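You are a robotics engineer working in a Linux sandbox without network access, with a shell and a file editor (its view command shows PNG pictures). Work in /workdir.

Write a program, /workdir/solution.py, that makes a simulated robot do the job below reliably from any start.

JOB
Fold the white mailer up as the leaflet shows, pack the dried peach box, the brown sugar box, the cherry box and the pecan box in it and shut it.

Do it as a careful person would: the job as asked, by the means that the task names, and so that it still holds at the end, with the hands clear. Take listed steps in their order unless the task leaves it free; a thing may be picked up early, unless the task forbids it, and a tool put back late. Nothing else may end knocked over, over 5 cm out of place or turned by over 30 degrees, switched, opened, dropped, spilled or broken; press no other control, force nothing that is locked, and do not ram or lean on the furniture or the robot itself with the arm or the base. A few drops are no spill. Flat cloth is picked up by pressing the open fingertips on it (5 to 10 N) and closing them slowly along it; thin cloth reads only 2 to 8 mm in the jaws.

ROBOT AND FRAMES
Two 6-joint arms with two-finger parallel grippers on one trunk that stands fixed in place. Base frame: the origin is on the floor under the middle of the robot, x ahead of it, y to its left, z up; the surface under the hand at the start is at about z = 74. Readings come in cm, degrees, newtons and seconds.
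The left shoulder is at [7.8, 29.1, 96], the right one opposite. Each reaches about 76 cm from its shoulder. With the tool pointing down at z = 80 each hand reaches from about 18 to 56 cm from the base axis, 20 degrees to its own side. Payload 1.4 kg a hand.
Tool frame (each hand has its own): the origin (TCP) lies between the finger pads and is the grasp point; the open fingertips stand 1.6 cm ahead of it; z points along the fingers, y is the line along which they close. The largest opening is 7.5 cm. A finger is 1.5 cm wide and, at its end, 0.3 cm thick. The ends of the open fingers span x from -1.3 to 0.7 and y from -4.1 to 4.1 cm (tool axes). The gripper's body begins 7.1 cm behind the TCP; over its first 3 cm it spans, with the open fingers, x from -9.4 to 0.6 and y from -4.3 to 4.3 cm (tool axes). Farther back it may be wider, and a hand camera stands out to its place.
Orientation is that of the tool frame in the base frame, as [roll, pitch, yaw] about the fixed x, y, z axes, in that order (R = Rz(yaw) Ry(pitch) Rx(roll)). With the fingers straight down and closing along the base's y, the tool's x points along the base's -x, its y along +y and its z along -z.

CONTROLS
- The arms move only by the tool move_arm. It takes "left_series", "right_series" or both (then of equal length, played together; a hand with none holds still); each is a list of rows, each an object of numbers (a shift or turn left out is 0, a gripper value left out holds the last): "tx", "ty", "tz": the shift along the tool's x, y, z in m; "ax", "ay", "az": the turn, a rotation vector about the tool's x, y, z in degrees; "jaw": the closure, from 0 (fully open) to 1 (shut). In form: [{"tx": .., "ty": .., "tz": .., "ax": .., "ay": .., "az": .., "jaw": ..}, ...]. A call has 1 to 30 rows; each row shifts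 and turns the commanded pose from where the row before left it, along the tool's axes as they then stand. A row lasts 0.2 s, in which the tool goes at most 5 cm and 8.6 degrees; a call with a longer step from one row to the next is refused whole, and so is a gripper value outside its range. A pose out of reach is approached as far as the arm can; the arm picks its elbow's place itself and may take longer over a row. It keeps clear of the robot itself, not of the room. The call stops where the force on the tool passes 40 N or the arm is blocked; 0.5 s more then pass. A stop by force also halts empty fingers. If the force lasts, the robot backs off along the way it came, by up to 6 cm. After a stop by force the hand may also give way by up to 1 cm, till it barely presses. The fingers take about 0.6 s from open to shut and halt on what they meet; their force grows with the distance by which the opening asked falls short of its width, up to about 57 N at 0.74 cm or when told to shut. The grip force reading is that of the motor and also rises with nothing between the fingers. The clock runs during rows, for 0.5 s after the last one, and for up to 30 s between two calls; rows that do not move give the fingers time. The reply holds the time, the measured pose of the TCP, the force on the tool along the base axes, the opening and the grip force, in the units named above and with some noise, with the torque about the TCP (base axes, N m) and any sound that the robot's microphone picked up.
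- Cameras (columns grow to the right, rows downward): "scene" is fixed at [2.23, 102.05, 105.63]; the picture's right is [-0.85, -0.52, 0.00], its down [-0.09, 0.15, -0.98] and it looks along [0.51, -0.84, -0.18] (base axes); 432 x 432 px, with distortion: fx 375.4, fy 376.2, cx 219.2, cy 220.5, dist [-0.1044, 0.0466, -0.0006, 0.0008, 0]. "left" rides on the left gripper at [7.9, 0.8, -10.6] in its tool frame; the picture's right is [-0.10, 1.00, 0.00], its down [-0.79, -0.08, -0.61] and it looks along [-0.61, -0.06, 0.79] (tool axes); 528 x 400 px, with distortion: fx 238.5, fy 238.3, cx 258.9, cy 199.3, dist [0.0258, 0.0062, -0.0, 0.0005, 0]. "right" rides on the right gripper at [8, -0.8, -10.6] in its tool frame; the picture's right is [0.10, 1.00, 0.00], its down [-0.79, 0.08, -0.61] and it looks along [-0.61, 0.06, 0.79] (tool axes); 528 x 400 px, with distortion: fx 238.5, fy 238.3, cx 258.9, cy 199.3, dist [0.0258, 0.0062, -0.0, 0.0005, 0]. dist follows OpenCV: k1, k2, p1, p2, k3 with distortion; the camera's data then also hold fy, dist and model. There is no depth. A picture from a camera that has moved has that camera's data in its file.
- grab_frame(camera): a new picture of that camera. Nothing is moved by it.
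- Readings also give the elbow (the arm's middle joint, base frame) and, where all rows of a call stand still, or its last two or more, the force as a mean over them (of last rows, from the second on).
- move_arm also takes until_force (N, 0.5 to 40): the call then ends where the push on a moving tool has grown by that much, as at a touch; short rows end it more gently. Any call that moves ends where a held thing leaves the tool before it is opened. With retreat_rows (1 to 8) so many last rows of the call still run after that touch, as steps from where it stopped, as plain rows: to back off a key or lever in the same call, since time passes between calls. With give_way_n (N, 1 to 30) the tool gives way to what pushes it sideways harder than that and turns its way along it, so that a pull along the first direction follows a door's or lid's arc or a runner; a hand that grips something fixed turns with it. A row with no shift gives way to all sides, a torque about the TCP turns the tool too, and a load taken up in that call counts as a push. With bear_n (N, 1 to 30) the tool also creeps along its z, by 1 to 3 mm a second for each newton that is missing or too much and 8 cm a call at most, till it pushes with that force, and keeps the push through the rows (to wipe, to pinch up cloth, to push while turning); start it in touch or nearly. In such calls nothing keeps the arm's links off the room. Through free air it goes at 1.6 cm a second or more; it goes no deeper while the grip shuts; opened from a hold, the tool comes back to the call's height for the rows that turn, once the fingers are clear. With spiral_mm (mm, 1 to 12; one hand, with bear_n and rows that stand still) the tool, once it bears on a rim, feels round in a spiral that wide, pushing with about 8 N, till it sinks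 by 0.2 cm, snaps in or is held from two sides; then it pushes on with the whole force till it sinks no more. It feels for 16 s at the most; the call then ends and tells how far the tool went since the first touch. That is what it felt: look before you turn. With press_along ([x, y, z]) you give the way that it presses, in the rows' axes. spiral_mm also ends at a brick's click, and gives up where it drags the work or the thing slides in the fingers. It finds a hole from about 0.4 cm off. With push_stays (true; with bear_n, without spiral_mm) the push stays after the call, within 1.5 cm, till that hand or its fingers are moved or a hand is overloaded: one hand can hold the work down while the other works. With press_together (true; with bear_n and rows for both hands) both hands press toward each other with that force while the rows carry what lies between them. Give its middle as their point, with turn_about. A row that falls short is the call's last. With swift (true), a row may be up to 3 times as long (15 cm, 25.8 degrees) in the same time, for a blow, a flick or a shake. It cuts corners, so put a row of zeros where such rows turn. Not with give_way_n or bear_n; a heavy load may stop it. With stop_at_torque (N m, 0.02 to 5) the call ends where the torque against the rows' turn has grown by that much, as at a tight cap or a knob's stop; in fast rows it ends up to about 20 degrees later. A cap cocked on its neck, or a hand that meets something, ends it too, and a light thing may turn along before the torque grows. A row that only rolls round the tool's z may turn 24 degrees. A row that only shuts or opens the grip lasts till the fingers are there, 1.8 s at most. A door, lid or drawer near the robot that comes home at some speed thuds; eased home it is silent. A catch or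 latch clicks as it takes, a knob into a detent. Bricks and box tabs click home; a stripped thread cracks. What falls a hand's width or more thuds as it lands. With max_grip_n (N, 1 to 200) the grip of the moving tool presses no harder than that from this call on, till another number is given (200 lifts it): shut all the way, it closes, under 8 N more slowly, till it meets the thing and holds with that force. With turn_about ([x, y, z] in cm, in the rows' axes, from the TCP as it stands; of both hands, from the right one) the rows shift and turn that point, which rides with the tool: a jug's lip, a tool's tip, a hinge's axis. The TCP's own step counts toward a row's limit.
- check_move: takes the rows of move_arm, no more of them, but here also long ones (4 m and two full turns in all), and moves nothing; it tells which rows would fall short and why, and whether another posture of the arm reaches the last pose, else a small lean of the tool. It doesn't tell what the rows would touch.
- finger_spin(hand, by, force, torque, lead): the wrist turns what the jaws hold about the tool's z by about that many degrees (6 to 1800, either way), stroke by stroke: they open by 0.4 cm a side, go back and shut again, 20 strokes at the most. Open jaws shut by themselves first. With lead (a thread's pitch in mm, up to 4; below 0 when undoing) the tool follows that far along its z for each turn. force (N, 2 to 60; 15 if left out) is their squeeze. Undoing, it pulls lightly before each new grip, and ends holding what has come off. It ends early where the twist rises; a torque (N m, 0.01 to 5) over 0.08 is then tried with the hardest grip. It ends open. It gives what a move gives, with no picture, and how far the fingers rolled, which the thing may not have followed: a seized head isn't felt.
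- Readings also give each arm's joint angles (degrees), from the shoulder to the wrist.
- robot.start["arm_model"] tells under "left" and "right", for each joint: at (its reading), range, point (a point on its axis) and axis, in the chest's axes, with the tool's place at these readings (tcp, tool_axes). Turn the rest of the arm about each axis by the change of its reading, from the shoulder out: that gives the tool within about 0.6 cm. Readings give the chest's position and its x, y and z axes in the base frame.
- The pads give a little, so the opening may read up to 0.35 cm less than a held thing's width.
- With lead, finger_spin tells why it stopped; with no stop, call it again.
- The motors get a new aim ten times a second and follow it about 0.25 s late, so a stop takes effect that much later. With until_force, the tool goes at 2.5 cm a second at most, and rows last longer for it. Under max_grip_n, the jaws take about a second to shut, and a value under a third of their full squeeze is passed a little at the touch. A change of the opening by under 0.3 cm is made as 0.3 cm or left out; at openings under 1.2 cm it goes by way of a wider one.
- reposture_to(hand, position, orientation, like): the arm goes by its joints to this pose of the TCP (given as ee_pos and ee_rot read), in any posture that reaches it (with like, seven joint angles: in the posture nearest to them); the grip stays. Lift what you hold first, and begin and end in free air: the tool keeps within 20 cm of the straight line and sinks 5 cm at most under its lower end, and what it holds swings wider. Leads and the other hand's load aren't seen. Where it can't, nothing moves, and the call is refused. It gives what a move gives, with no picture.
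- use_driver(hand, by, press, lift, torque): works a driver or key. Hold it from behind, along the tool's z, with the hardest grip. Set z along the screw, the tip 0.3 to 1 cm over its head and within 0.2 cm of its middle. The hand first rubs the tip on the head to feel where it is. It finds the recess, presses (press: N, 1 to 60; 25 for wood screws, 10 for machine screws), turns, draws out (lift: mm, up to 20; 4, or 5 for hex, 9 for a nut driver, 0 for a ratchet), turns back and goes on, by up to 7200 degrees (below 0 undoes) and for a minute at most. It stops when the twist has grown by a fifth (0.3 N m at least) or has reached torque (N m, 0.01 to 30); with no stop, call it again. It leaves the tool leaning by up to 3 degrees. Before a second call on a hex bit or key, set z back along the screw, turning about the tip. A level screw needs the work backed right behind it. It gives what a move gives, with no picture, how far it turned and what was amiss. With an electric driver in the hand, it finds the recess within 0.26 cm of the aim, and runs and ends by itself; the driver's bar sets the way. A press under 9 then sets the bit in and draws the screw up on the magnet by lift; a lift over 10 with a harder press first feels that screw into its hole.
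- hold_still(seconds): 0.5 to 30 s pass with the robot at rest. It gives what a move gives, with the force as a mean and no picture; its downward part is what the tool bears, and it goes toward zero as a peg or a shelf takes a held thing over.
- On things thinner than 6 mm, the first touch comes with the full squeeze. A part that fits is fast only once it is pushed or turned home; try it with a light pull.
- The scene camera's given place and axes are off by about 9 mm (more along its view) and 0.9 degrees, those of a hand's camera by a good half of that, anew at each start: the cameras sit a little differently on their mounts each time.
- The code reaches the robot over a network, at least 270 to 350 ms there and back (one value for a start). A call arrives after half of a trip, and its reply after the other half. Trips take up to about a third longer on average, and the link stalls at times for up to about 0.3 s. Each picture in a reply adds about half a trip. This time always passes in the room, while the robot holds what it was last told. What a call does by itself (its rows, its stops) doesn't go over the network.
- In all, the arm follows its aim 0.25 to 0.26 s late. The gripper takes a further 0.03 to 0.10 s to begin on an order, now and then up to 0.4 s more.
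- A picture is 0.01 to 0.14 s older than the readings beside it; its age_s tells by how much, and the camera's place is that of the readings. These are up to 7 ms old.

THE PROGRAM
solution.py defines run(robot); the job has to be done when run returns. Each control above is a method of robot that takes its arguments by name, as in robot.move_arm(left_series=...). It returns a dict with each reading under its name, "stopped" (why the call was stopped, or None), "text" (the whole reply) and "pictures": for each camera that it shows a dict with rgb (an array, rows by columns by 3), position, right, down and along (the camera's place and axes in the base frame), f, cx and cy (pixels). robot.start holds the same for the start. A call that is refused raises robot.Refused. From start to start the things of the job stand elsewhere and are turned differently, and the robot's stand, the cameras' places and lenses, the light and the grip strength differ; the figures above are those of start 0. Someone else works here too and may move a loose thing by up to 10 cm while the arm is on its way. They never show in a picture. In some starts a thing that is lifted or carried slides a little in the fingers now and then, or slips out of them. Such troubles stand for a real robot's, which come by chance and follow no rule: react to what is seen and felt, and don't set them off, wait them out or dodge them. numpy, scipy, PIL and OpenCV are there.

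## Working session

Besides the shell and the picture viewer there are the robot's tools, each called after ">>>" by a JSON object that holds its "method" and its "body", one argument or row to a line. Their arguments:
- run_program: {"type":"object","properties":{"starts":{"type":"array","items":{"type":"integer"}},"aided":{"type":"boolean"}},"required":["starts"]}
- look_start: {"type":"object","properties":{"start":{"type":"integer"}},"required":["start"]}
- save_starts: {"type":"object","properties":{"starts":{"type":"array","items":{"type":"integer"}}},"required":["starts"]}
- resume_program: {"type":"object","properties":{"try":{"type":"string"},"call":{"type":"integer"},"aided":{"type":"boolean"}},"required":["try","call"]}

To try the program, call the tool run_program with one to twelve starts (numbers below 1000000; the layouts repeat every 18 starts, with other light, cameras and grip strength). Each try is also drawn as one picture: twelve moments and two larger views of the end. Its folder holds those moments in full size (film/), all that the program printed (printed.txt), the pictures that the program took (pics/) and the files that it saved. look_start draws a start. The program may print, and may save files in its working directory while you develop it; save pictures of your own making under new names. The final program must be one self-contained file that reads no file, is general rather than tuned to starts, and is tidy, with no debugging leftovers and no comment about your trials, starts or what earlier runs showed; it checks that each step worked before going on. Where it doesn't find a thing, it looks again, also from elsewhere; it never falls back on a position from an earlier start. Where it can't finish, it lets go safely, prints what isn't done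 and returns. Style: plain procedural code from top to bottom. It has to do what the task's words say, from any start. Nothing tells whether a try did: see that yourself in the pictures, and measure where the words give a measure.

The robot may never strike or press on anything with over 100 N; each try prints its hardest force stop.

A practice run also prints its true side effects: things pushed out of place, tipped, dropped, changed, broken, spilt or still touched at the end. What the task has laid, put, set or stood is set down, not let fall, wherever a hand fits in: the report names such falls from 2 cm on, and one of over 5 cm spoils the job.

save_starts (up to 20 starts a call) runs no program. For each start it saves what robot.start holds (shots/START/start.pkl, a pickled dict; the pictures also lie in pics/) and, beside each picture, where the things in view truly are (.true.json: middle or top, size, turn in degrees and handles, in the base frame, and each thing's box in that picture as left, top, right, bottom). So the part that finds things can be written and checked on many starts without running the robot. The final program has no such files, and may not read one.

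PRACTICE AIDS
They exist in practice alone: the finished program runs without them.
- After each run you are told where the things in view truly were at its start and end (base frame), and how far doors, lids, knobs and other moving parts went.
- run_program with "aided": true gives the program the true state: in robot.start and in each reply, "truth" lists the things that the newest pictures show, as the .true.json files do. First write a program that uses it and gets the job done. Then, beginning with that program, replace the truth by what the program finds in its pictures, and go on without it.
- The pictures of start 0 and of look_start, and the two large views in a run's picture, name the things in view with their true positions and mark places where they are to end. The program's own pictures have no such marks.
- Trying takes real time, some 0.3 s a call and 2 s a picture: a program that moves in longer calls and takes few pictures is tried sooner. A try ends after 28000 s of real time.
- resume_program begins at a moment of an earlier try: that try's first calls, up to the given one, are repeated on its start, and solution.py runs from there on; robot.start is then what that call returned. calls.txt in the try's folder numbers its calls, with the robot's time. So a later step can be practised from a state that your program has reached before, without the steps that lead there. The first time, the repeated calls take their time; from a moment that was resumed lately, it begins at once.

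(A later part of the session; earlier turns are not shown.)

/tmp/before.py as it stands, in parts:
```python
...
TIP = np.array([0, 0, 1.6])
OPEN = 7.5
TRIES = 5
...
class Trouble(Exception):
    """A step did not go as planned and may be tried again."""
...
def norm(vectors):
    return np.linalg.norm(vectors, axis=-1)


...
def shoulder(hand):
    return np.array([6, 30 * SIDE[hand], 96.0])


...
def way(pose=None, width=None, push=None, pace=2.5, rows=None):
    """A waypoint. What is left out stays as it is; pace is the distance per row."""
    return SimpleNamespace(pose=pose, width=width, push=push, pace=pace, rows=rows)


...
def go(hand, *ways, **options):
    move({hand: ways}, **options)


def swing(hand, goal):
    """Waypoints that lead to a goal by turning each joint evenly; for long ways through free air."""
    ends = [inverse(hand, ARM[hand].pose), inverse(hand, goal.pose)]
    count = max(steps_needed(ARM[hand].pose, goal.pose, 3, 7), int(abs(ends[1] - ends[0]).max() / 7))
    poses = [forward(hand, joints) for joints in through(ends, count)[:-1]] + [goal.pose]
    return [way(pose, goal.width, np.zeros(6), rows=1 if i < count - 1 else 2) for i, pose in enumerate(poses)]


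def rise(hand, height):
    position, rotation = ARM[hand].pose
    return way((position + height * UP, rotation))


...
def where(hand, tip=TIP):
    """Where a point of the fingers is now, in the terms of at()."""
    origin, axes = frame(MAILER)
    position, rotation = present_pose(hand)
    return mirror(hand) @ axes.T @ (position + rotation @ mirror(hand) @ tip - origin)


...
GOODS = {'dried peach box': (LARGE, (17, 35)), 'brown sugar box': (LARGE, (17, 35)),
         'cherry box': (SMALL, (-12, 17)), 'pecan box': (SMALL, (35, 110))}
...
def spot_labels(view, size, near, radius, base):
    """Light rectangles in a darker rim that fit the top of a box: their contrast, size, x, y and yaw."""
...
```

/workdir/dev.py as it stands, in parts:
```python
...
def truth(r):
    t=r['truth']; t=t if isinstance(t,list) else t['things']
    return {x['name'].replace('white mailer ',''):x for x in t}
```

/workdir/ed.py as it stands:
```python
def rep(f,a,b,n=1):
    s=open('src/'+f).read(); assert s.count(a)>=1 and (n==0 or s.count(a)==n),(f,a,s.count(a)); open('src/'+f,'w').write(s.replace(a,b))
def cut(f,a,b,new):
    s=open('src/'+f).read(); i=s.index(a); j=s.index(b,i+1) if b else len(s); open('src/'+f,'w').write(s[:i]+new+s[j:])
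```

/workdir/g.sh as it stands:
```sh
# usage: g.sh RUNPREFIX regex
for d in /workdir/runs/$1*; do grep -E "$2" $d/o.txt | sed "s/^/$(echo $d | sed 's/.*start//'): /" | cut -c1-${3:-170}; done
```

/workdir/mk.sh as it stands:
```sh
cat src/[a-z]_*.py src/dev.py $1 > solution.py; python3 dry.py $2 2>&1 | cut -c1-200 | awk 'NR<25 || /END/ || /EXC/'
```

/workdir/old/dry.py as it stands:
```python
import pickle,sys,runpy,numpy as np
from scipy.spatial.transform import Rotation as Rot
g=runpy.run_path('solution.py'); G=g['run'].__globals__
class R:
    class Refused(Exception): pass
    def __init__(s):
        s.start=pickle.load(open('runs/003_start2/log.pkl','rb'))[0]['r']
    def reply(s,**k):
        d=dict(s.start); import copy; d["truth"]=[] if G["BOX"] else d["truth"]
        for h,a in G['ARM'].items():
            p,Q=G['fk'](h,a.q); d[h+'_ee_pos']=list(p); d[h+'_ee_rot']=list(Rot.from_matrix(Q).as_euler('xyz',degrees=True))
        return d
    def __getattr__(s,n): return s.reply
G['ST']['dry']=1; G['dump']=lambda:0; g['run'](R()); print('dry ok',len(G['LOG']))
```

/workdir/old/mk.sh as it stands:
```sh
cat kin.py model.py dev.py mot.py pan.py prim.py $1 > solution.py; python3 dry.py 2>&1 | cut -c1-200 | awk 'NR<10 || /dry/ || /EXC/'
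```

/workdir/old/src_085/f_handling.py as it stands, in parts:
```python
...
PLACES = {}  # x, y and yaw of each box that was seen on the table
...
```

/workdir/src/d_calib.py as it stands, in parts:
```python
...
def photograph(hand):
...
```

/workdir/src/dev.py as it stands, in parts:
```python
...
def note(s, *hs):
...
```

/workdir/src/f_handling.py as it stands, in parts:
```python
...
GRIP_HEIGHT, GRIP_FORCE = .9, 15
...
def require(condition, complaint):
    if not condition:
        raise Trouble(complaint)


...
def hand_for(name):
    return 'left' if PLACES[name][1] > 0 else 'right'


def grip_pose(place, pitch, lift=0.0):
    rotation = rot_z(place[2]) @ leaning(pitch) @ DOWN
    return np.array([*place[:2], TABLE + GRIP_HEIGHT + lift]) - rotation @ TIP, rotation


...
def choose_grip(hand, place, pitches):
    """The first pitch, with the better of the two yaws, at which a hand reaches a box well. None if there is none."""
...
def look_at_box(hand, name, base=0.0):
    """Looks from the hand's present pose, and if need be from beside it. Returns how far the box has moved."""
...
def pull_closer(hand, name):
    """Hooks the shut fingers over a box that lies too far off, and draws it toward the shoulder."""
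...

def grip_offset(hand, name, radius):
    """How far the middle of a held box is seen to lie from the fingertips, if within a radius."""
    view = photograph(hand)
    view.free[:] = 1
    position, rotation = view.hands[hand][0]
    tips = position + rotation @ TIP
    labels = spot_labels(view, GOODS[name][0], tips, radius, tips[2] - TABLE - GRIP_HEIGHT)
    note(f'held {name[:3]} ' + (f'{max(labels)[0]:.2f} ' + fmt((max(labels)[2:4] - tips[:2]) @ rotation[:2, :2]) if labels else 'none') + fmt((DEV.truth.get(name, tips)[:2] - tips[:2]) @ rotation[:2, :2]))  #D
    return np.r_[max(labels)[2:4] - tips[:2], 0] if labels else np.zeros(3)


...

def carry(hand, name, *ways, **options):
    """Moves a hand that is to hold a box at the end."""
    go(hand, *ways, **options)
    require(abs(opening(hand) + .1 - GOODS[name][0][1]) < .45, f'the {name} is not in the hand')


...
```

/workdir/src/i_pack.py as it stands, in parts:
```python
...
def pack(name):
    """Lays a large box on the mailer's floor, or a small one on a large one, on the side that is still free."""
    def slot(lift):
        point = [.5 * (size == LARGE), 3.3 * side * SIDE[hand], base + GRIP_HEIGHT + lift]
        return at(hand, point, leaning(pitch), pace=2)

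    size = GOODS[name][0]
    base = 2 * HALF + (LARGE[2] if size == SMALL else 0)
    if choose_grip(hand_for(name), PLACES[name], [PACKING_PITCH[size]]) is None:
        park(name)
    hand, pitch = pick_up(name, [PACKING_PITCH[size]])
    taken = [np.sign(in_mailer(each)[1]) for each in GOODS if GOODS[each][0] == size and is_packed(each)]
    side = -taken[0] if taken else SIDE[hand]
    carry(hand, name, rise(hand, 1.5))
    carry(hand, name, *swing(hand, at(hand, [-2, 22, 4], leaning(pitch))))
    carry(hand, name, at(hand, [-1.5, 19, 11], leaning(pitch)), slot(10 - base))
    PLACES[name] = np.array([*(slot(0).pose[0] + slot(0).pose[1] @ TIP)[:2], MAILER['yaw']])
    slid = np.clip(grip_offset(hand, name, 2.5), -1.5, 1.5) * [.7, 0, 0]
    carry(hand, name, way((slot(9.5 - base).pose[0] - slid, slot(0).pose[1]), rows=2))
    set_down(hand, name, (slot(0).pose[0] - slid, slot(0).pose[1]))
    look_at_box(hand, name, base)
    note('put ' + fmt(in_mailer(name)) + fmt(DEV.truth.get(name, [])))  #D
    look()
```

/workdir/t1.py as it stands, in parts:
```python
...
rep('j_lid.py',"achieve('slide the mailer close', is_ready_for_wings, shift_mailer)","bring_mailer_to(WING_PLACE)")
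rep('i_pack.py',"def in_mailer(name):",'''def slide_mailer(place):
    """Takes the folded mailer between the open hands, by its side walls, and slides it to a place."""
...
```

View /workdir/v/m.png

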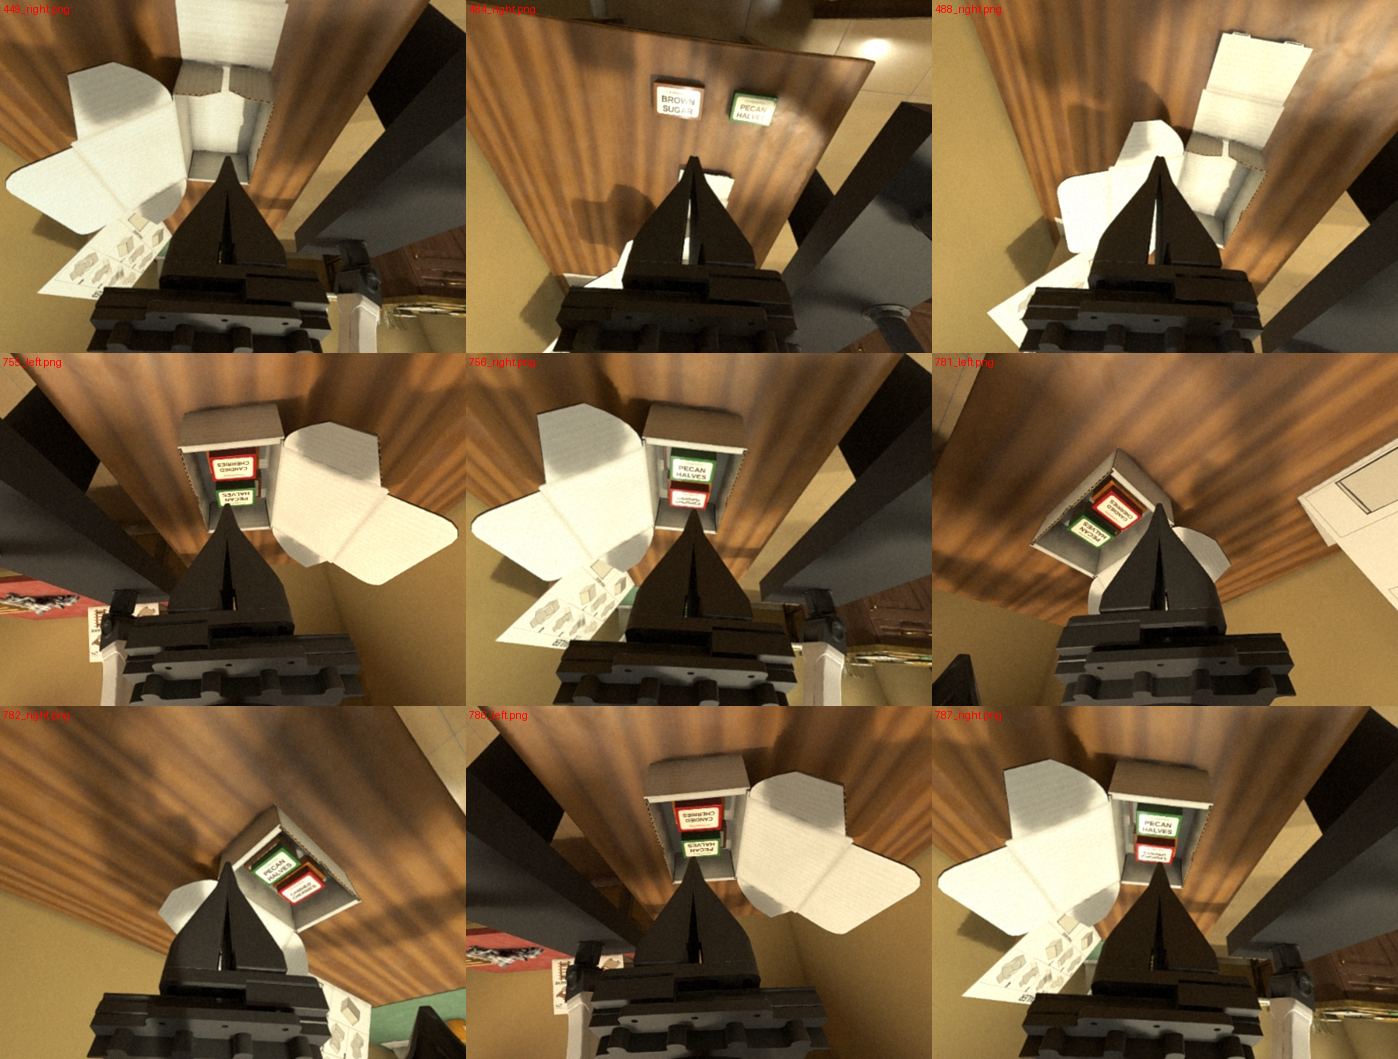

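```bash
cd /workdir; export OMP_NUM_THREADS=1; python3 - <<'E'
from ed import *
cut('f_handling.py','def grip_offset','def carry','''def label_offset(hand, name, base=0.0):
    """How far the middle of a box under or between the fingers is seen to lie from their tips. None if it is not there."""
    view = photograph(hand)
    view.free[:] = 1
    position, rotation = view.hands[hand][0]
    tips = position + rotation @ TIP
    labels = spot_labels(view, GOODS[name][0], tips, 2.5, base)
    note(f'held {name[:3]} ' + (f'{max(labels)[0]:.2f} ' + fmt((max(labels)[2:4] - tips[:2]) @ rotation[:2, :2]) if labels else 'none') + fmt((DEV.truth.get(name, tips)[:2] - tips[:2]) @ rotation[:2, :2]))  #D
    return np.r_[max(labels)[2:4] - tips[:2], 0] if labels else None


def reach_round(hand, name, yaw, pitch):
    """Lowers the open fingers round a box, watching it on the way. Returns whether it has stayed where it was."""
    go(hand, *swing(hand, way(grip_pose([*PLACES[name][:2], yaw], pitch, 7), OPEN)))
    if look_at_box(hand, name) > 3:
        return False
    place = [*PLACES[name][:2], yaw + (PLACES[name][2] - yaw + 90) % 180 - 90]
    for lift in (2.5, 0):
        go(hand, way(grip_pose(place, pitch, lift), GOODS[name][0][1] + 2, rows=4), way(rows=1))
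        offset = label_offset(hand, name)
        if offset is None or norm(offset) > 1.5:
            go(hand, way(grip_pose(place, pitch, 7)))
            return False
    return True


def pick_up(name, pitches):
    """Grips a box across its width. Returns the hand and the pitch that it took."""
    for _ in range(TRIES):
        hand = hand_for(name)
        grip = choose_grip(hand, PLACES[name], pitches)
        if grip is None:
            require(norm(PLACES[name][:2] - shoulder(hand)[:2]) > 40, f'the {name} lies too close to be gripped')
            pull_closer(hand, name)
        elif reach_round(hand, name, *grip):
            carry(hand, name, way(width=0, rows=6), max_grip_n=GRIP_FORCE)
            carry(hand, name, rise(hand, 1.5))
            return hand, grip[1]
    raise Trouble(f'the {name} cannot be reached')


''')
rep('f_handling.py',"How far the middle of a box under or between the fingers is seen to lie from their tips. None if it is not there.","How far a box under or between the fingers is seen to lie from their tips. None if it is not there.")
rep('i_pack.py',"    slid = np.clip(grip_offset(hand, name, 2.5), -1.5, 1.5) * [.7, 0, 0]\n","    offset = label_offset(hand, name, where(hand)[2] - GRIP_HEIGHT)\n    slid = 0 if offset is None else np.clip(offset, -1.5, 1.5) * [.7, 0, 0]\n")
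E
grep -n "grip_offset" dry.py *.py | cut -c1-200 | grep -v solution
```

```text
dry.py:43:G['grip_offset']=lambda *a:np.zeros(3); G['spot_boxes']=lambda *a:[]; G['match_boxes']=lambda s,names:{n:NS(score=1,place=np.array(G['PLACES'].get(n,FAKE[n]),float)) for n in names}
dry.py:43:G['grip_offset']=lambda *a:np.zeros(3); G['spot_boxes']=lambda *a:[]; G['match_boxes']=lambda s,names:{n:NS(score=1,place=np.array(G['PLACES'].get(n,FAKE[n]),float)) for n in names}
```

```bash
cd /workdir; export OMP_NUM_THREADS=1; sed -i "s/grip_offset/label_offset/" dry.py; sh mk.sh x0.py | grep -v FAR
```

```text
The mailer is folded, packed and shut.
SLAB make_room:1787>set_boxes_aside:1782>park:972>set_down:940>carry:934 4.0 right 1
SLAB make_room:1787>set_boxes_aside:1782>park:972>set_down:941 3.0 right 6
END real 10 cpu 10 738
```

>>> {"method": "run_program", "body": {
  "starts": [52,54,56,59,61,63],
  "aided": true
}}

```text
start 52: the program ran to its end; ended at 1189 s after 839 calls; force stops 0; side effects: none; picture: runs/103_start52/film.png
truly, at the start (base frame, cm): white mailer middle [35.7, 11.7, 74.1], turned -88.0 degrees; dried peach box middle [43.8, 44.9, 75.2], turned -49.0 degrees; white mailer inside top [36.1, 11.7, 74.3], turned -88.0 degrees; brown sugar box middle [55.9, -19.5, 75.2], turned 166.0 degrees; cherry box middle [53.7, 34.6, 75.0], turned -99.0 degrees; pecan box middle [44.4, -20.4, 75.0], turned -107.0 degrees; white mailer left wall top middle [35.0, 29.1, 74.1], turned to 0.0 degrees (shut 90.0, open 0.0); white mailer left inner wall middle [34.8, 33.1, 74.1], turned to 0.0 degrees (shut 90.0, open 0.0); white mailer left outer wall middle [35.1, 25.2, 74.1], turned to 0.0 degrees (shut 90.0, open 0.0); white mailer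 left back ear middle [44.8, 24.3, 74.1], turned to 0.0 degrees (shut 90.0, open 0.0); white mailer left front ear middle [25.5, 23.5, 74.1], turned to -0.0 degrees (shut 90.0, open 0.0); white mailer left lid wing middle [54.6, 23.9, 74.1], turned to 0.0 degrees (shut 90.0, open 0.0); white mailer back wall middle [45.5, 12.1, 74.1], turned to -0.0 degrees (shut 90.0, open 0.0); white mailer front wall middle [25.9, 11.3, 74.1], turned to 0.0 degrees (shut 90.0, open 0.0); white mailer lid middle [55.1, 12.5, 74.1], turned to -0.0 degrees (shut 90.0, open 0.0); white mailer right inner wall middle [36.6, -9.7, 74.1], turned to 0.0 degrees (shut 90.0, open 0.0)
truly, at the end (base frame, cm): white mailer left wall top middle [40.6, 9.3, 81.4], turned to 92.4 degrees (shut 90.0, open 0.0); white mailer right wall top middle [39.5, -9.7, 81.4], turned to 92.8 degrees (shut 90.0, open 0.0); white mailer left lid wing middle [40.7, 8.6, 78.5], turned to 89.2 degrees (shut 90.0, open 0.0); white mailer right lid wing middle [39.7, -8.9, 78.5], turned to 89.2 degrees (shut 90.0, open 0.0); white mailer left outer wall middle [40.6, 9.7, 77.8], turned to 89.6 degrees (shut 90.0, open 0.0); white mailer right outer wall middle [39.5, -10.0, 77.8], turned to 89.6 degrees (shut 90.0, open 0.0); white mailer left inner wall middle [40.6, 9.0, 77.8], turned to 87.1 degrees (shut 90.0, open 0.0); white mailer right inner wall middle [39.5, -9.3, 77.8], turned to 86.6 degrees (shut 90.0, open 0.0); white mailer lid middle [40.1, -0.2, 81.2], turned to 91.5 degrees (shut 90.0, open 0.0); white mailer back wall middle [46.1, -0.5, 77.8], turned to 90.7 degrees (shut 90.0, open 0.0); white mailer front wall middle [33.9, 0.2, 77.8], turned to 89.6 degrees (shut 90.0, open 0.0)
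truly, parts that move: white mailer left wall top turns from 90 (shut) to 0 (open) degrees: 0 at the start, 0 to 96 on the way, 92.4 at the end; white mailer left inner wall turns from 90 (shut) to 0 (open) degrees: 0 at the start, 0 to 108.5 on the way, 87.1 at the end; white mailer left outer wall turns from 90 (shut) to 0 (open) degrees: 0 at the start, -0.1 to 91 on the way, 89.6 at the end; white mailer left back ear turns from 90 (shut) to 0 (open) degrees: 0 at the start, -78.9 to 164.8 on the way, 89.6 at the end; white mailer left front ear turns from 90 (shut) to 0 (open) degrees: -0 at the start, -77.5 to 164 on the way, 89.6 at the end; white mailer left lid wing turns from 90 (shut) to 0 (open) degrees: 0 at the start, 0 to 89.2 on the way, 89.2 at the end; white mailer back wall turns from 90 (shut) to 0 (open) degrees: -0 at the start, -0 to 162 on the way, 90.7 at the end; white mailer front wall turns from 90 (shut) to 0 (open) degrees: 0 at the start, 0 to 161.2 on the way, 89.6 at the end
The mailer is folded, packed and shut.

start 54: the program ran to its end; ended at 1218 s after 849 calls; force stops 0; side effects: none; picture: runs/103_start54/film.png
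truly, at the start (base frame, cm): white mailer middle [32.7, 3.9, 74.1], turned -121.0 degrees; dried peach box middle [41.7, 36.2, 75.2], turned 7.0 degrees; white mailer inside top [33.0, 3.7, 74.3], turned -121.0 degrees; brown sugar box middle [65.2, -26.2, 75.2], turned 140.0 degrees; cherry box middle [58.5, 18.0, 75.0], turned 167.0 degrees; pecan box middle [48.7, -32.8, 75.0], turned 155.0 degrees; white mailer left front ear middle [30.7, 19.4, 74.1], turned to -0.0 degrees (shut 90.0, open 0.0); white mailer left outer wall middle [39.6, 15.5, 74.1], turned to 0.0 degrees (shut 90.0, open 0.0); white mailer left wall top middle [41.6, 18.9, 74.1], turned to 0.0 degrees (shut 90.0, open 0.0); white mailer left inner wall middle [43.7, 22.3, 74.1], turned to 0.0 degrees (shut 90.0, open 0.0); white mailer front wall middle [24.3, 8.9, 74.1], turned to 0.0 degrees (shut 90.0, open 0.0); white mailer left back ear middle [47.3, 9.4, 74.1], turned to 0.0 degrees (shut 90.0, open 0.0); white mailer back wall middle [41.1, -1.2, 74.1], turned to -0.0 degrees (shut 90.0, open 0.0); white mailer left lid wing middle [55.2, 3.7, 74.1], turned to 0.0 degrees (shut 90.0, open 0.0); white mailer right front ear middle [18.1, -1.7, 74.1], turned to -0.0 degrees (shut 90.0, open 0.0); white mailer right outer wall middle [25.7, -7.7, 74.1], turned to -0.0 degrees (shut 90.0, open 0.0)
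truly, at the end (base frame, cm): white mailer left wall top middle [40.5, 9.1, 81.4], turned to 91.4 degrees (shut 90.0, open 0.0); white mailer right wall top middle [39.5, -9.9, 81.4], turned to 91.5 degrees (shut 90.0, open 0.0); white mailer left lid wing middle [40.7, 8.3, 78.5], turned to 89.2 degrees (shut 90.0, open 0.0); white mailer left outer wall middle [40.6, 9.5, 77.8], turned to 89.6 degrees (shut 90.0, open 0.0); white mailer right lid wing middle [39.7, -9.1, 78.5], turned to 89.2 degrees (shut 90.0, open 0.0); white mailer left inner wall middle [40.5, 8.7, 77.8], turned to 88.0 degrees (shut 90.0, open 0.0); white mailer right outer wall middle [39.5, -10.2, 77.8], turned to 89.6 degrees (shut 90.0, open 0.0); white mailer right inner wall middle [39.5, -9.5, 77.8], turned to 87.9 degrees (shut 90.0, open 0.0); white mailer lid middle [40.1, -0.4, 81.2], turned to 91.5 degrees (shut 90.0, open 0.0); white mailer back wall middle [46.1, -0.7, 77.8], turned to 90.7 degrees (shut 90.0, open 0.0); white mailer front wall middle [33.8, 0.0, 77.8], turned to 89.5 degrees (shut 90.0, open 0.0); mailer leaflet middle [70.5, 45.0, 87.3], turned -90.0 degrees
truly, parts that move: white mailer left front ear turns from 90 (shut) to 0 (open) degrees: -0 at the start, -76.3 to 162.8 on the way, 89.6 at the end; white mailer left outer wall turns from 90 (shut) to 0 (open) degrees: 0 at the start, 0 to 90.6 on the way, 89.6 at the end; white mailer left wall top turns from 90 (shut) to 0 (open) degrees: 0 at the start, 0 to 98.8 on the way, 91.4 at the end; white mailer left inner wall turns from 90 (shut) to 0 (open) degrees: 0 at the start, 0 to 110 on the way, 88 at the end; white mailer front wall turns from 90 (shut) to 0 (open) degrees: 0 at the start, 0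 to 160.8 on the way, 89.5 at the end; white mailer left back ear turns from 90 (shut) to 0 (open) degrees: 0 at the start, -78.9 to 162.4 on the way, 89.6 at the end; white mailer back wall turns from 90 (shut) to 0 (open) degrees: -0 at the start, -0 to 162 on the way, 90.7 at the end; white mailer left lid wing turns from 90 (shut) to 0 (open) degrees: 0 at the start, 0 to 89.2 on the way, 89.2 at the end
The mailer is folded, packed and shut.

start 56: the program ran to its end; ended at 1257 s after 885 calls; force stops 0; side effects: none; picture: runs/103_start56/film.png
truly, at the start (base frame, cm): white mailer middle [39.0, 1.5, 74.1], turned -98.0 degrees; dried peach box middle [56.1, 38.4, 75.2], turned -106.0 degrees; white mailer inside top [39.4, 1.4, 74.3], turned -98.0 degrees; brown sugar box middle [49.1, -33.3, 75.2], turned 78.0 degrees; cherry box middle [35.1, 34.0, 75.0], turned 117.0 degrees; pecan box middle [29.1, -28.4, 75.0], turned 1.0 degrees; white mailer right front ear middle [27.8, -9.3, 74.1], turned to -0.0 degrees (shut 90.0, open 0.0); white mailer left front ear middle [31.1, 15.0, 74.1], turned to -0.0 degrees (shut 90.0, open 0.0); white mailer left outer wall middle [40.9, 14.9, 74.1], turned to 0.0 degrees (shut 90.0, open 0.0); white mailer right outer wall middle [37.2, -11.9, 74.1], turned to -0.0 degrees (shut 90.0, open 0.0); white mailer left wall top middle [41.4, 18.8, 74.1], turned to 0.0 degrees (shut 90.0, open 0.0); white mailer right wall top middle [36.7, -15.8, 74.1], turned to 0.0 degrees (shut 90.0, open 0.0); white mailer left inner wall middle [42.0, 22.7, 74.1], turned to 0.0 degrees (shut 90.0, open 0.0); white mailer right inner wall middle [36.1, -19.7, 74.1], turned to 0.0 degrees (shut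 90.0, open 0.0); white mailer front wall middle [29.4, 2.8, 74.1], turned to 0.0 degrees (shut 90.0, open 0.0); white mailer left back ear middle [50.3, 12.3, 74.1], turned to 0.0 degrees (shut 90.0, open 0.0)
truly, at the end (base frame, cm): white mailer left wall top middle [39.8, 9.5, 81.4], turned to 92.6 degrees (shut 90.0, open 0.0); white mailer right wall top middle [39.8, -9.6, 81.4], turned to 92.3 degrees (shut 90.0, open 0.0); white mailer left lid wing middle [39.9, 8.7, 78.5], turned to 89.2 degrees (shut 90.0, open 0.0); white mailer left outer wall middle [39.8, 9.8, 77.8], turned to 89.6 degrees (shut 90.0, open 0.0); white mailer right lid wing middle [40.0, -8.8, 78.5], turned to 89.2 degrees (shut 90.0, open 0.0); white mailer left inner wall middle [39.8, 9.1, 77.8], turned to 86.8 degrees (shut 90.0, open 0.0); white mailer right outer wall middle [39.8, -9.9, 77.8], turned to 89.6 degrees (shut 90.0, open 0.0); white mailer right inner wall middle [39.8, -9.2, 77.8], turned to 87.1 degrees (shut 90.0, open 0.0); white mailer lid middle [39.8, 0.0, 81.2], turned to 91.5 degrees (shut 90.0, open 0.0); white mailer back wall middle [45.9, 0.0, 77.8], turned to 90.8 degrees (shut 90.0, open 0.0); white mailer front wall middle [33.6, 0.0, 77.8], turned to 89.6 degrees (shut 90.0, open 0.0); mailer leaflet middle [73.3, 32.4, 87.3], turned -88.0 degrees
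truly, parts that move: white mailer right front ear turns from 90 (shut) to 0 (open) degrees: -0 at the start, -75.6 to 166.7 on the way, 89.6 at the end; white mailer left front ear turns from 90 (shut) to 0 (open) degrees: -0 at the start, -75.9 to 166.4 on the way, 89.6 at the end; white mailer left outer wall turns from 90 (shut) to 0 (open) degrees: 0 at the start, 0 to 90.8 on the way, 89.6 at the end; white mailer right outer wall turns from 90 (shut) to 0 (open) degrees: -0 at the start, -0.4 to 90.4 on the way, 89.6 at the end; white mailer left wall top turns from 90 (shut) to 0 (open) degrees: 0 at the start, 0 to 97.8 on the way, 92.6 at the end; white mailer right wall top turns from 90 (shut) to 0 (open) degrees: 0 at the start, 0 to 99.8 on the way, 92.3 at the end; white mailer left inner wall turns from 90 (shut) to 0 (open) degrees: 0 at the start, 0 to 109.4 on the way, 86.8 at the end; white mailer right inner wall turns from 90 (shut) to 0 (open) degrees: 0 at the start, 0 to 113.1 on the way, 87.1 at the end
The mailer is folded, packed and shut.

start 59: the program ran to its end; ended at 1266 s after 842 calls; force stops 0; side effects: none; picture: runs/103_start59/film.png
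truly, at the start (base frame, cm): white mailer middle [39.6, -4.9, 74.1], turned -103.0 degrees; dried peach box middle [57.0, 34.0, 75.2], turned 83.0 degrees; white mailer inside top [40.0, -5.0, 74.3], turned -103.0 degrees; brown sugar box middle [52.3, -26.9, 75.2], turned 175.0 degrees; cherry box middle [50.6, 23.7, 75.0], turned 6.0 degrees; pecan box middle [33.8, -37.4, 75.0], turned -101.0 degrees; white mailer right wall top middle [35.7, -21.9, 74.1], turned to 0.0 degrees (shut 90.0, open 0.0); white mailer right outer wall middle [36.6, -18.1, 74.1], turned to -0.0 degrees (shut 90.0, open 0.0); white mailer right inner wall middle [34.9, -25.8, 74.1], turned to 0.0 degrees (shut 90.0, open 0.0); white mailer right back ear middle [46.3, -19.0, 74.1], turned to 0.0 degrees (shut 90.0, open 0.0); white mailer right front ear middle [27.5, -14.7, 74.1], turned to -0.0 degrees (shut 90.0, open 0.0); white mailer back wall middle [49.2, -7.1, 74.1], turned to -0.0 degrees (shut 90.0, open 0.0); white mailer right lid wing middle [56.0, -20.4, 74.1], turned to 0.0 degrees (shut 90.0, open 0.0); white mailer left front ear middle [32.9, 9.2, 74.1], turned to -0.0 degrees (shut 90.0, open 0.0); white mailer front wall middle [30.1, -2.7, 74.1], turned to 0.0 degrees (shut 90.0, open 0.0); white mailer left wall top middle [43.5, 12.2, 74.1], turned to 0.0 degrees (shut 90.0, open 0.0)
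truly, at the end (base frame, cm): white mailer left wall top middle [40.4, 9.3, 81.4], turned to 93.7 degrees (shut 90.0, open 0.0); white mailer right wall top middle [39.9, -9.7, 81.4], turned to 92.0 degrees (shut 90.0, open 0.0); white mailer left lid wing middle [40.6, 8.5, 78.5], turned to 89.2 degrees (shut 90.0, open 0.0); white mailer right lid wing middle [40.1, -9.0, 78.5], turned to 89.2 degrees (shut 90.0, open 0.0); white mailer left outer wall middle [40.4, 9.6, 77.8], turned to 89.6 degrees (shut 90.0, open 0.0); white mailer right outer wall middle [39.9, -10.1, 77.8], turned to 89.6 degrees (shut 90.0, open 0.0); white mailer left inner wall middle [40.4, 8.9, 77.8], turned to 85.8 degrees (shut 90.0, open 0.0); white mailer right inner wall middle [39.9, -9.4, 77.8], turned to 87.4 degrees (shut 90.0, open 0.0); white mailer lid middle [40.2, -0.2, 81.2], turned to 91.5 degrees (shut 90.0, open 0.0); white mailer back wall middle [46.3, -0.4, 77.8], turned to 90.7 degrees (shut 90.0, open 0.0); white mailer front wall middle [34.0, -0.1, 77.8], turned to 89.6 degrees (shut 90.0, open 0.0); mailer leaflet middle [76.5, 31.9, 87.3], turned -89.0 degrees
truly, parts that move: white mailer right wall top turns from 90 (shut) to 0 (open) degrees: 0 at the start, 0 to 99.8 on the way, 92 at the end; white mailer right outer wall turns from 90 (shut) to 0 (open) degrees: -0 at the start, -0.5 to 90.4 on the way, 89.6 at the end; white mailer right inner wall turns from 90 (shut) to 0 (open) degrees: 0 at the start, -1.3 to 110 on the way, 87.4 at the end; white mailer right back ear turns from 90 (shut) to 0 (open) degrees: 0 at the start, -78.9 to 154 on the way, 89.6 at the end; white mailer right front ear turns from 90 (shut) to 0 (open) degrees: -0 at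 the start, -76 to 164.9 on the way, 89.6 at the end; white mailer back wall turns from 90 (shut) to 0 (open) degrees: -0 at the start, -0 to 161.8 on the way, 90.7 at the end; white mailer right lid wing turns from 90 (shut) to 0 (open) degrees: 0 at the start, -1 to 97.4 on the way, 89.2 at the end; white mailer left front ear turns from 90 (shut) to 0 (open) degrees: -0 at the start, -76 to 161.5 on the way, 89.6 at the end
The mailer is folded, packed and shut.

start 61: the program ran to its end; ended at 1263 s after 856 calls; force stops 0; side effects: none; picture: runs/103_start61/film.png
truly, at the start (base frame, cm): white mailer middle [29.0, -5.1, 74.1], turned -77.0 degrees; dried peach box middle [38.4, 25.6, 75.2], turned -87.0 degrees; white mailer inside top [29.4, -5.0, 74.3], turned -77.0 degrees; brown sugar box middle [38.9, -36.5, 75.2], turned 67.0 degrees; cherry box middle [55.5, 19.7, 75.0], turned -116.0 degrees; pecan box middle [53.0, -33.4, 75.0], turned 111.0 degrees; white mailer left back ear middle [35.7, 9.0, 74.1], turned to 0.0 degrees (shut 90.0, open 0.0); white mailer right wall top middle [32.8, -22.2, 74.1], turned to 0.0 degrees (shut 90.0, open 0.0); white mailer right inner wall middle [33.7, -26.0, 74.1], turned to 0.0 degrees (shut 90.0, open 0.0); white mailer left outer wall middle [26.0, 8.1, 74.1], turned to 0.0 degrees (shut 90.0, open 0.0); white mailer right outer wall middle [32.0, -18.3, 74.1], turned to -0.0 degrees (shut 90.0, open 0.0); white mailer left wall top middle [25.1, 11.9, 74.1], turned to 0.0 degrees (shut 90.0, open 0.0); white mailer right back ear middle [41.1, -14.9, 74.1], turned to 0.0 degrees (shut 90.0, open 0.0); white mailer left inner wall middle [24.3, 15.8, 74.1], turned to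 0.0 degrees (shut 90.0, open 0.0); white mailer back wall middle [38.6, -2.9, 74.1], turned to -0.0 degrees (shut 90.0, open 0.0); white mailer left lid wing middle [45.4, 10.3, 74.1], turned to 0.0 degrees (shut 90.0, open 0.0)
truly, at the end (base frame, cm): white mailer left wall top middle [38.8, 9.4, 81.4], turned to 92.0 degrees (shut 90.0, open 0.0); white mailer right wall top middle [38.5, -9.6, 81.4], turned to 92.5 degrees (shut 90.0, open 0.0); white mailer left lid wing middle [39.0, 8.6, 78.5], turned to 89.2 degrees (shut 90.0, open 0.0); white mailer right lid wing middle [38.7, -8.9, 78.5], turned to 89.2 degrees (shut 90.0, open 0.0); white mailer left outer wall middle [38.8, 9.7, 77.8], turned to 89.6 degrees (shut 90.0, open 0.0); white mailer right outer wall middle [38.5, -10.0, 77.8], turned to 89.6 degrees (shut 90.0, open 0.0); white mailer left inner wall middle [38.8, 9.0, 77.8], turned to 87.4 degrees (shut 90.0, open 0.0); white mailer right inner wall middle [38.5, -9.3, 77.8], turned to 87.0 degrees (shut 90.0, open 0.0); white mailer lid middle [38.7, -0.1, 81.2], turned to 91.5 degrees (shut 90.0, open 0.0); white mailer back wall middle [44.8, -0.2, 77.8], turned to 90.7 degrees (shut 90.0, open 0.0); white mailer front wall middle [32.5, 0.0, 77.8], turned to 89.6 degrees (shut 90.0, open 0.0); mailer leaflet middle [70.4, 24.9, 87.3], turned -90.0 degrees
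truly, parts that move: white mailer left back ear turns from 90 (shut) to 0 (open) degrees: 0 at the start, -78.9 to 164.4 on the way, 89.6 at the end; white mailer right wall top turns from 90 (shut) to 0 (open) degrees: 0 at the start, 0 to 99.7 on the way, 92.5 at the end; white mailer right inner wall turns from 90 (shut) to 0 (open) degrees: 0 at the start, 0 to 109.6 on the way, 87 at the end; white mailer left outer wall turns from 90 (shut) to 0 (open) degrees: 0 at the start, 0 to 90.5 on the way, 89.6 at the end; white mailer right outer wall turns from 90 (shut) to 0 (open) degrees: -0 at the start, -0.5 to 90.4 on the way, 89.6 at the end; white mailer left wall top turns from 90 (shut) to 0 (open) degrees: 0 at the start, 0 to 96.9 on the way, 92 at the end; white mailer right back ear turns from 90 (shut) to 0 (open) degrees: 0 at the start, -78.9 to 155.5 on the way, 89.6 at the end; white mailer left inner wall turns from 90 (shut) to 0 (open) degrees: 0 at the start, 0 to 106.1 on the way, 87.4 at the end
The mailer is folded, packed and shut.

start 63: the program ran to its end; ended at 1205 s after 860 calls; force stops 0; side effects: none; picture: runs/103_start63/film.png
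truly, at the start (base frame, cm): white mailer middle [32.7, -8.9, 74.1], turned -96.0 degrees; dried peach box middle [49.9, 15.7, 75.2], turned -158.0 degrees; white mailer inside top [33.1, -9.0, 74.3], turned -96.0 degrees; brown sugar box middle [58.2, -31.2, 75.2], turned -18.0 degrees; cherry box middle [38.1, 25.1, 75.0], turned 136.0 degrees; pecan box middle [53.8, -42.3, 75.0], turned -35.0 degrees; white mailer left front ear middle [24.4, 4.3, 74.1], turned to -0.0 degrees (shut 90.0, open 0.0); white mailer left outer wall middle [34.1, 4.5, 74.1], turned to 0.0 degrees (shut 90.0, open 0.0); white mailer left wall top middle [34.5, 8.5, 74.1], turned to 0.0 degrees (shut 90.0, open 0.0); white mailer left inner wall middle [35.0, 12.4, 74.1], turned to 0.0 degrees (shut 90.0, open 0.0); white mailer front wall middle [23.0, -7.9, 74.1], turned to 0.0 degrees (shut 90.0, open 0.0); white mailer left back ear middle [43.6, 2.3, 74.1], turned to 0.0 degrees (shut 90.0, open 0.0); white mailer right inner wall middle [30.5, -30.2, 74.1], turned to 0.0 degrees (shut 90.0, open 0.0); white mailer back wall middle [42.5, -9.9, 74.1], turned to -0.0 degrees (shut 90.0, open 0.0); white mailer right wall top middle [30.9, -26.3, 74.1], turned to 0.0 degrees (shut 90.0, open 0.0); white mailer right front ear middle [21.8, -20.1, 74.1], turned to -0.0 degrees (shut 90.0, open 0.0)
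truly, at the end (base frame, cm): white mailer right wall top middle [39.2, -9.3, 81.4], turned to 92.0 degrees (shut 90.0, open 0.0); white mailer left wall top middle [39.5, 9.8, 81.4], turned to 91.9 degrees (shut 90.0, open 0.0); white mailer right lid wing middle [39.4, -8.5, 78.5], turned to 89.2 degrees (shut 90.0, open 0.0); white mailer right outer wall middle [39.2, -9.6, 77.8], turned to 89.6 degrees (shut 90.0, open 0.0); white mailer left lid wing middle [39.7, 9.0, 78.5], turned to 89.2 degrees (shut 90.0, open 0.0); white mailer right inner wall middle [39.2, -8.9, 77.8], turned to 87.4 degrees (shut 90.0, open 0.0); white mailer left outer wall middle [39.5, 10.1, 77.8], turned to 89.6 degrees (shut 90.0, open 0.0); white mailer left inner wall middle [39.5, 9.4, 77.8], turned to 87.6 degrees (shut 90.0, open 0.0); white mailer lid middle [39.4, 0.2, 81.2], turned to 91.5 degrees (shut 90.0, open 0.0); white mailer back wall middle [45.5, 0.1, 77.8], turned to 90.7 degrees (shut 90.0, open 0.0); white mailer front wall middle [33.2, 0.4, 77.8], turned to 89.5 degrees (shut 90.0, open 0.0); mailer leaflet middle [75.0, 25.0, 87.3], turned -89.0 degrees
truly, parts that move: white mailer left front ear turns from 90 (shut) to 0 (open) degrees: -0 at the start, -76.4 to 163.7 on the way, 89.6 at the end; white mailer left outer wall turns from 90 (shut) to 0 (open) degrees: 0 at the start, 0 to 90.9 on the way, 89.6 at the end; white mailer left wall top turns from 90 (shut) to 0 (open) degrees: 0 at the start, 0 to 98.6 on the way, 91.9 at the end; white mailer left inner wall turns from 90 (shut) to 0 (open) degrees: 0 at the start, 0 to 109.1 on the way, 87.6 at the end; white mailer front wall turns from 90 (shut) to 0 (open) degrees: 0 at the start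, 0 to 160.8 on the way, 89.5 at the end; white mailer left back ear turns from 90 (shut) to 0 (open) degrees: 0 at the start, -78.9 to 163.6 on the way, 89.6 at the end; white mailer right inner wall turns from 90 (shut) to 0 (open) degrees: 0 at the start, 0 to 110.5 on the way, 87.4 at the end; white mailer back wall turns from 90 (shut) to 0 (open) degrees: -0 at the start, -0 to 161.9 on the way, 90.7 at the end
The mailer is folded, packed and shut.
```

```bash
cd /workdir; sh g.sh 103 "TROUBLE|moved|none|None|UNFIN|DONE|EXC| under| walls" 170
```

```text
52: 323 under lt=13 lI=4 l(0.1 23.9 0.5) e(-0.3 0.8 0.2) F(1 -3 -2) 
52: 430 under rO=-0 rt=9 rI=-1 r(0.2 24.3 0.2) e(-0.3 1.2 -0.1) F(2 -6 -4) 
52: 600 held che none(-8.4 3.8) 
52: 607 see cherry moved 8.6 
52: 701 walls l(-1.2 9.5 5.2) e(-0.2 0.0 -0.3) F(0 -0 1) w0.95 r(-0.9 9.6 5.3) e(0.1 0.1 -0.2) F(-0 -0 1) w0.95 
52: 839 DONE 
54: 333 under lt=15 lI=2 l(0.3 23.9 0.5) e(-0.2 0.8 0.2) F(1 -4 -2) 
54: 442 under rt=13 rI=-1 r(0.1 23.9 0.3) e(-0.4 0.8 -0.0) F(2 -4 -3) 
54: 610 held che none(-1.8 8.3) 
54: 617 see cherry moved 9.1 
54: 711 walls l(-1.2 9.6 5.2) e(-0.1 0.1 -0.3) F(0 -0 1) w0.92 r(-1.1 9.5 5.1) e(-0.1 -0.0 -0.4) F(-0 0 2) w0.92 
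54: 849 DONE 
56: 108 held che none(-1.3 -3.9) 
56: 115 see cherry moved 4.6 
56: 364 under lt=15 lI=4 l(0.0 23.6 0.3) e(-0.5 0.5 -0.0) F(1 -3 -2) 
56: 473 under rt=14 rI=2 r(0.0 23.6 0.1) e(-0.5 0.5 -0.2) F(1 -3 -1) 
56: 612 held bro none(-1.1 0.2) 
56: 729 walls l(-1.5 9.5 5.0) e(-0.5 0.1 -0.5) F(0 0 3) w0.94 r(-1.1 9.5 5.6) e(-0.1 0.1 0.1) F(-0 0 1) w0.94 
56: 885 DONE 
59: 327 under lt=13 lI=4 l(0.5 23.7 0.4) e(0.0 0.6 0.1) F(1 -3 -2) 
59: 434 under rO=-0 rt=10 rI=-1 r(0.1 24.2 0.3) e(-0.4 1.1 -0.0) F(2 -5 -3) 
59: 686 walls l(-1.1 9.5 5.2) e(-0.1 0.1 -0.3) F(-1 1 3) w0.92 r(-1.2 9.6 5.5) e(-0.2 0.1 0.0) F(-0 0 1) w0.92 
59: 842 DONE 
61: 331 under lt=16 lI=5 l(0.5 23.5 0.6) e(-0.0 0.4 0.3) F(1 -2 -1) 
61: 442 under rt=16 rI=2 r(0.1 23.6 0.3) e(-0.3 0.5 -0.1) F(1 -2 -1) 
61: 700 walls M(40.1 0.1 0.0 -2.3) l(-1.1 9.6 5.0) e(-0.1 0.2 -0.5) F(0 -0 1) w0.95 r(-0.8 9.4 5.4) e(0.2 -0.0 -0.1) F(-0 -0 -0) w0.93 
61: 856 DONE 
63: 353 under lt=14 lI=2 l(0.4 23.8 0.2) e(-0.1 0.7 -0.1) F(1 -3 -3) 
63: 464 under rO=-0 rt=14 rI=2 r(0.3 23.8 0.4) e(-0.2 0.7 0.1) F(1 -3 -2) 
63: 722 walls M(41.0 1.4 0.0 -2.3) l(-1.5 9.6 5.1) e(-0.5 0.1 -0.4) F(0 0 2) w0.93 r(-1.1 9.6 5.0) e(-0.1 0.1 -0.5) F(-0 0 3) w0.93 
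63: 860 DONE 
```

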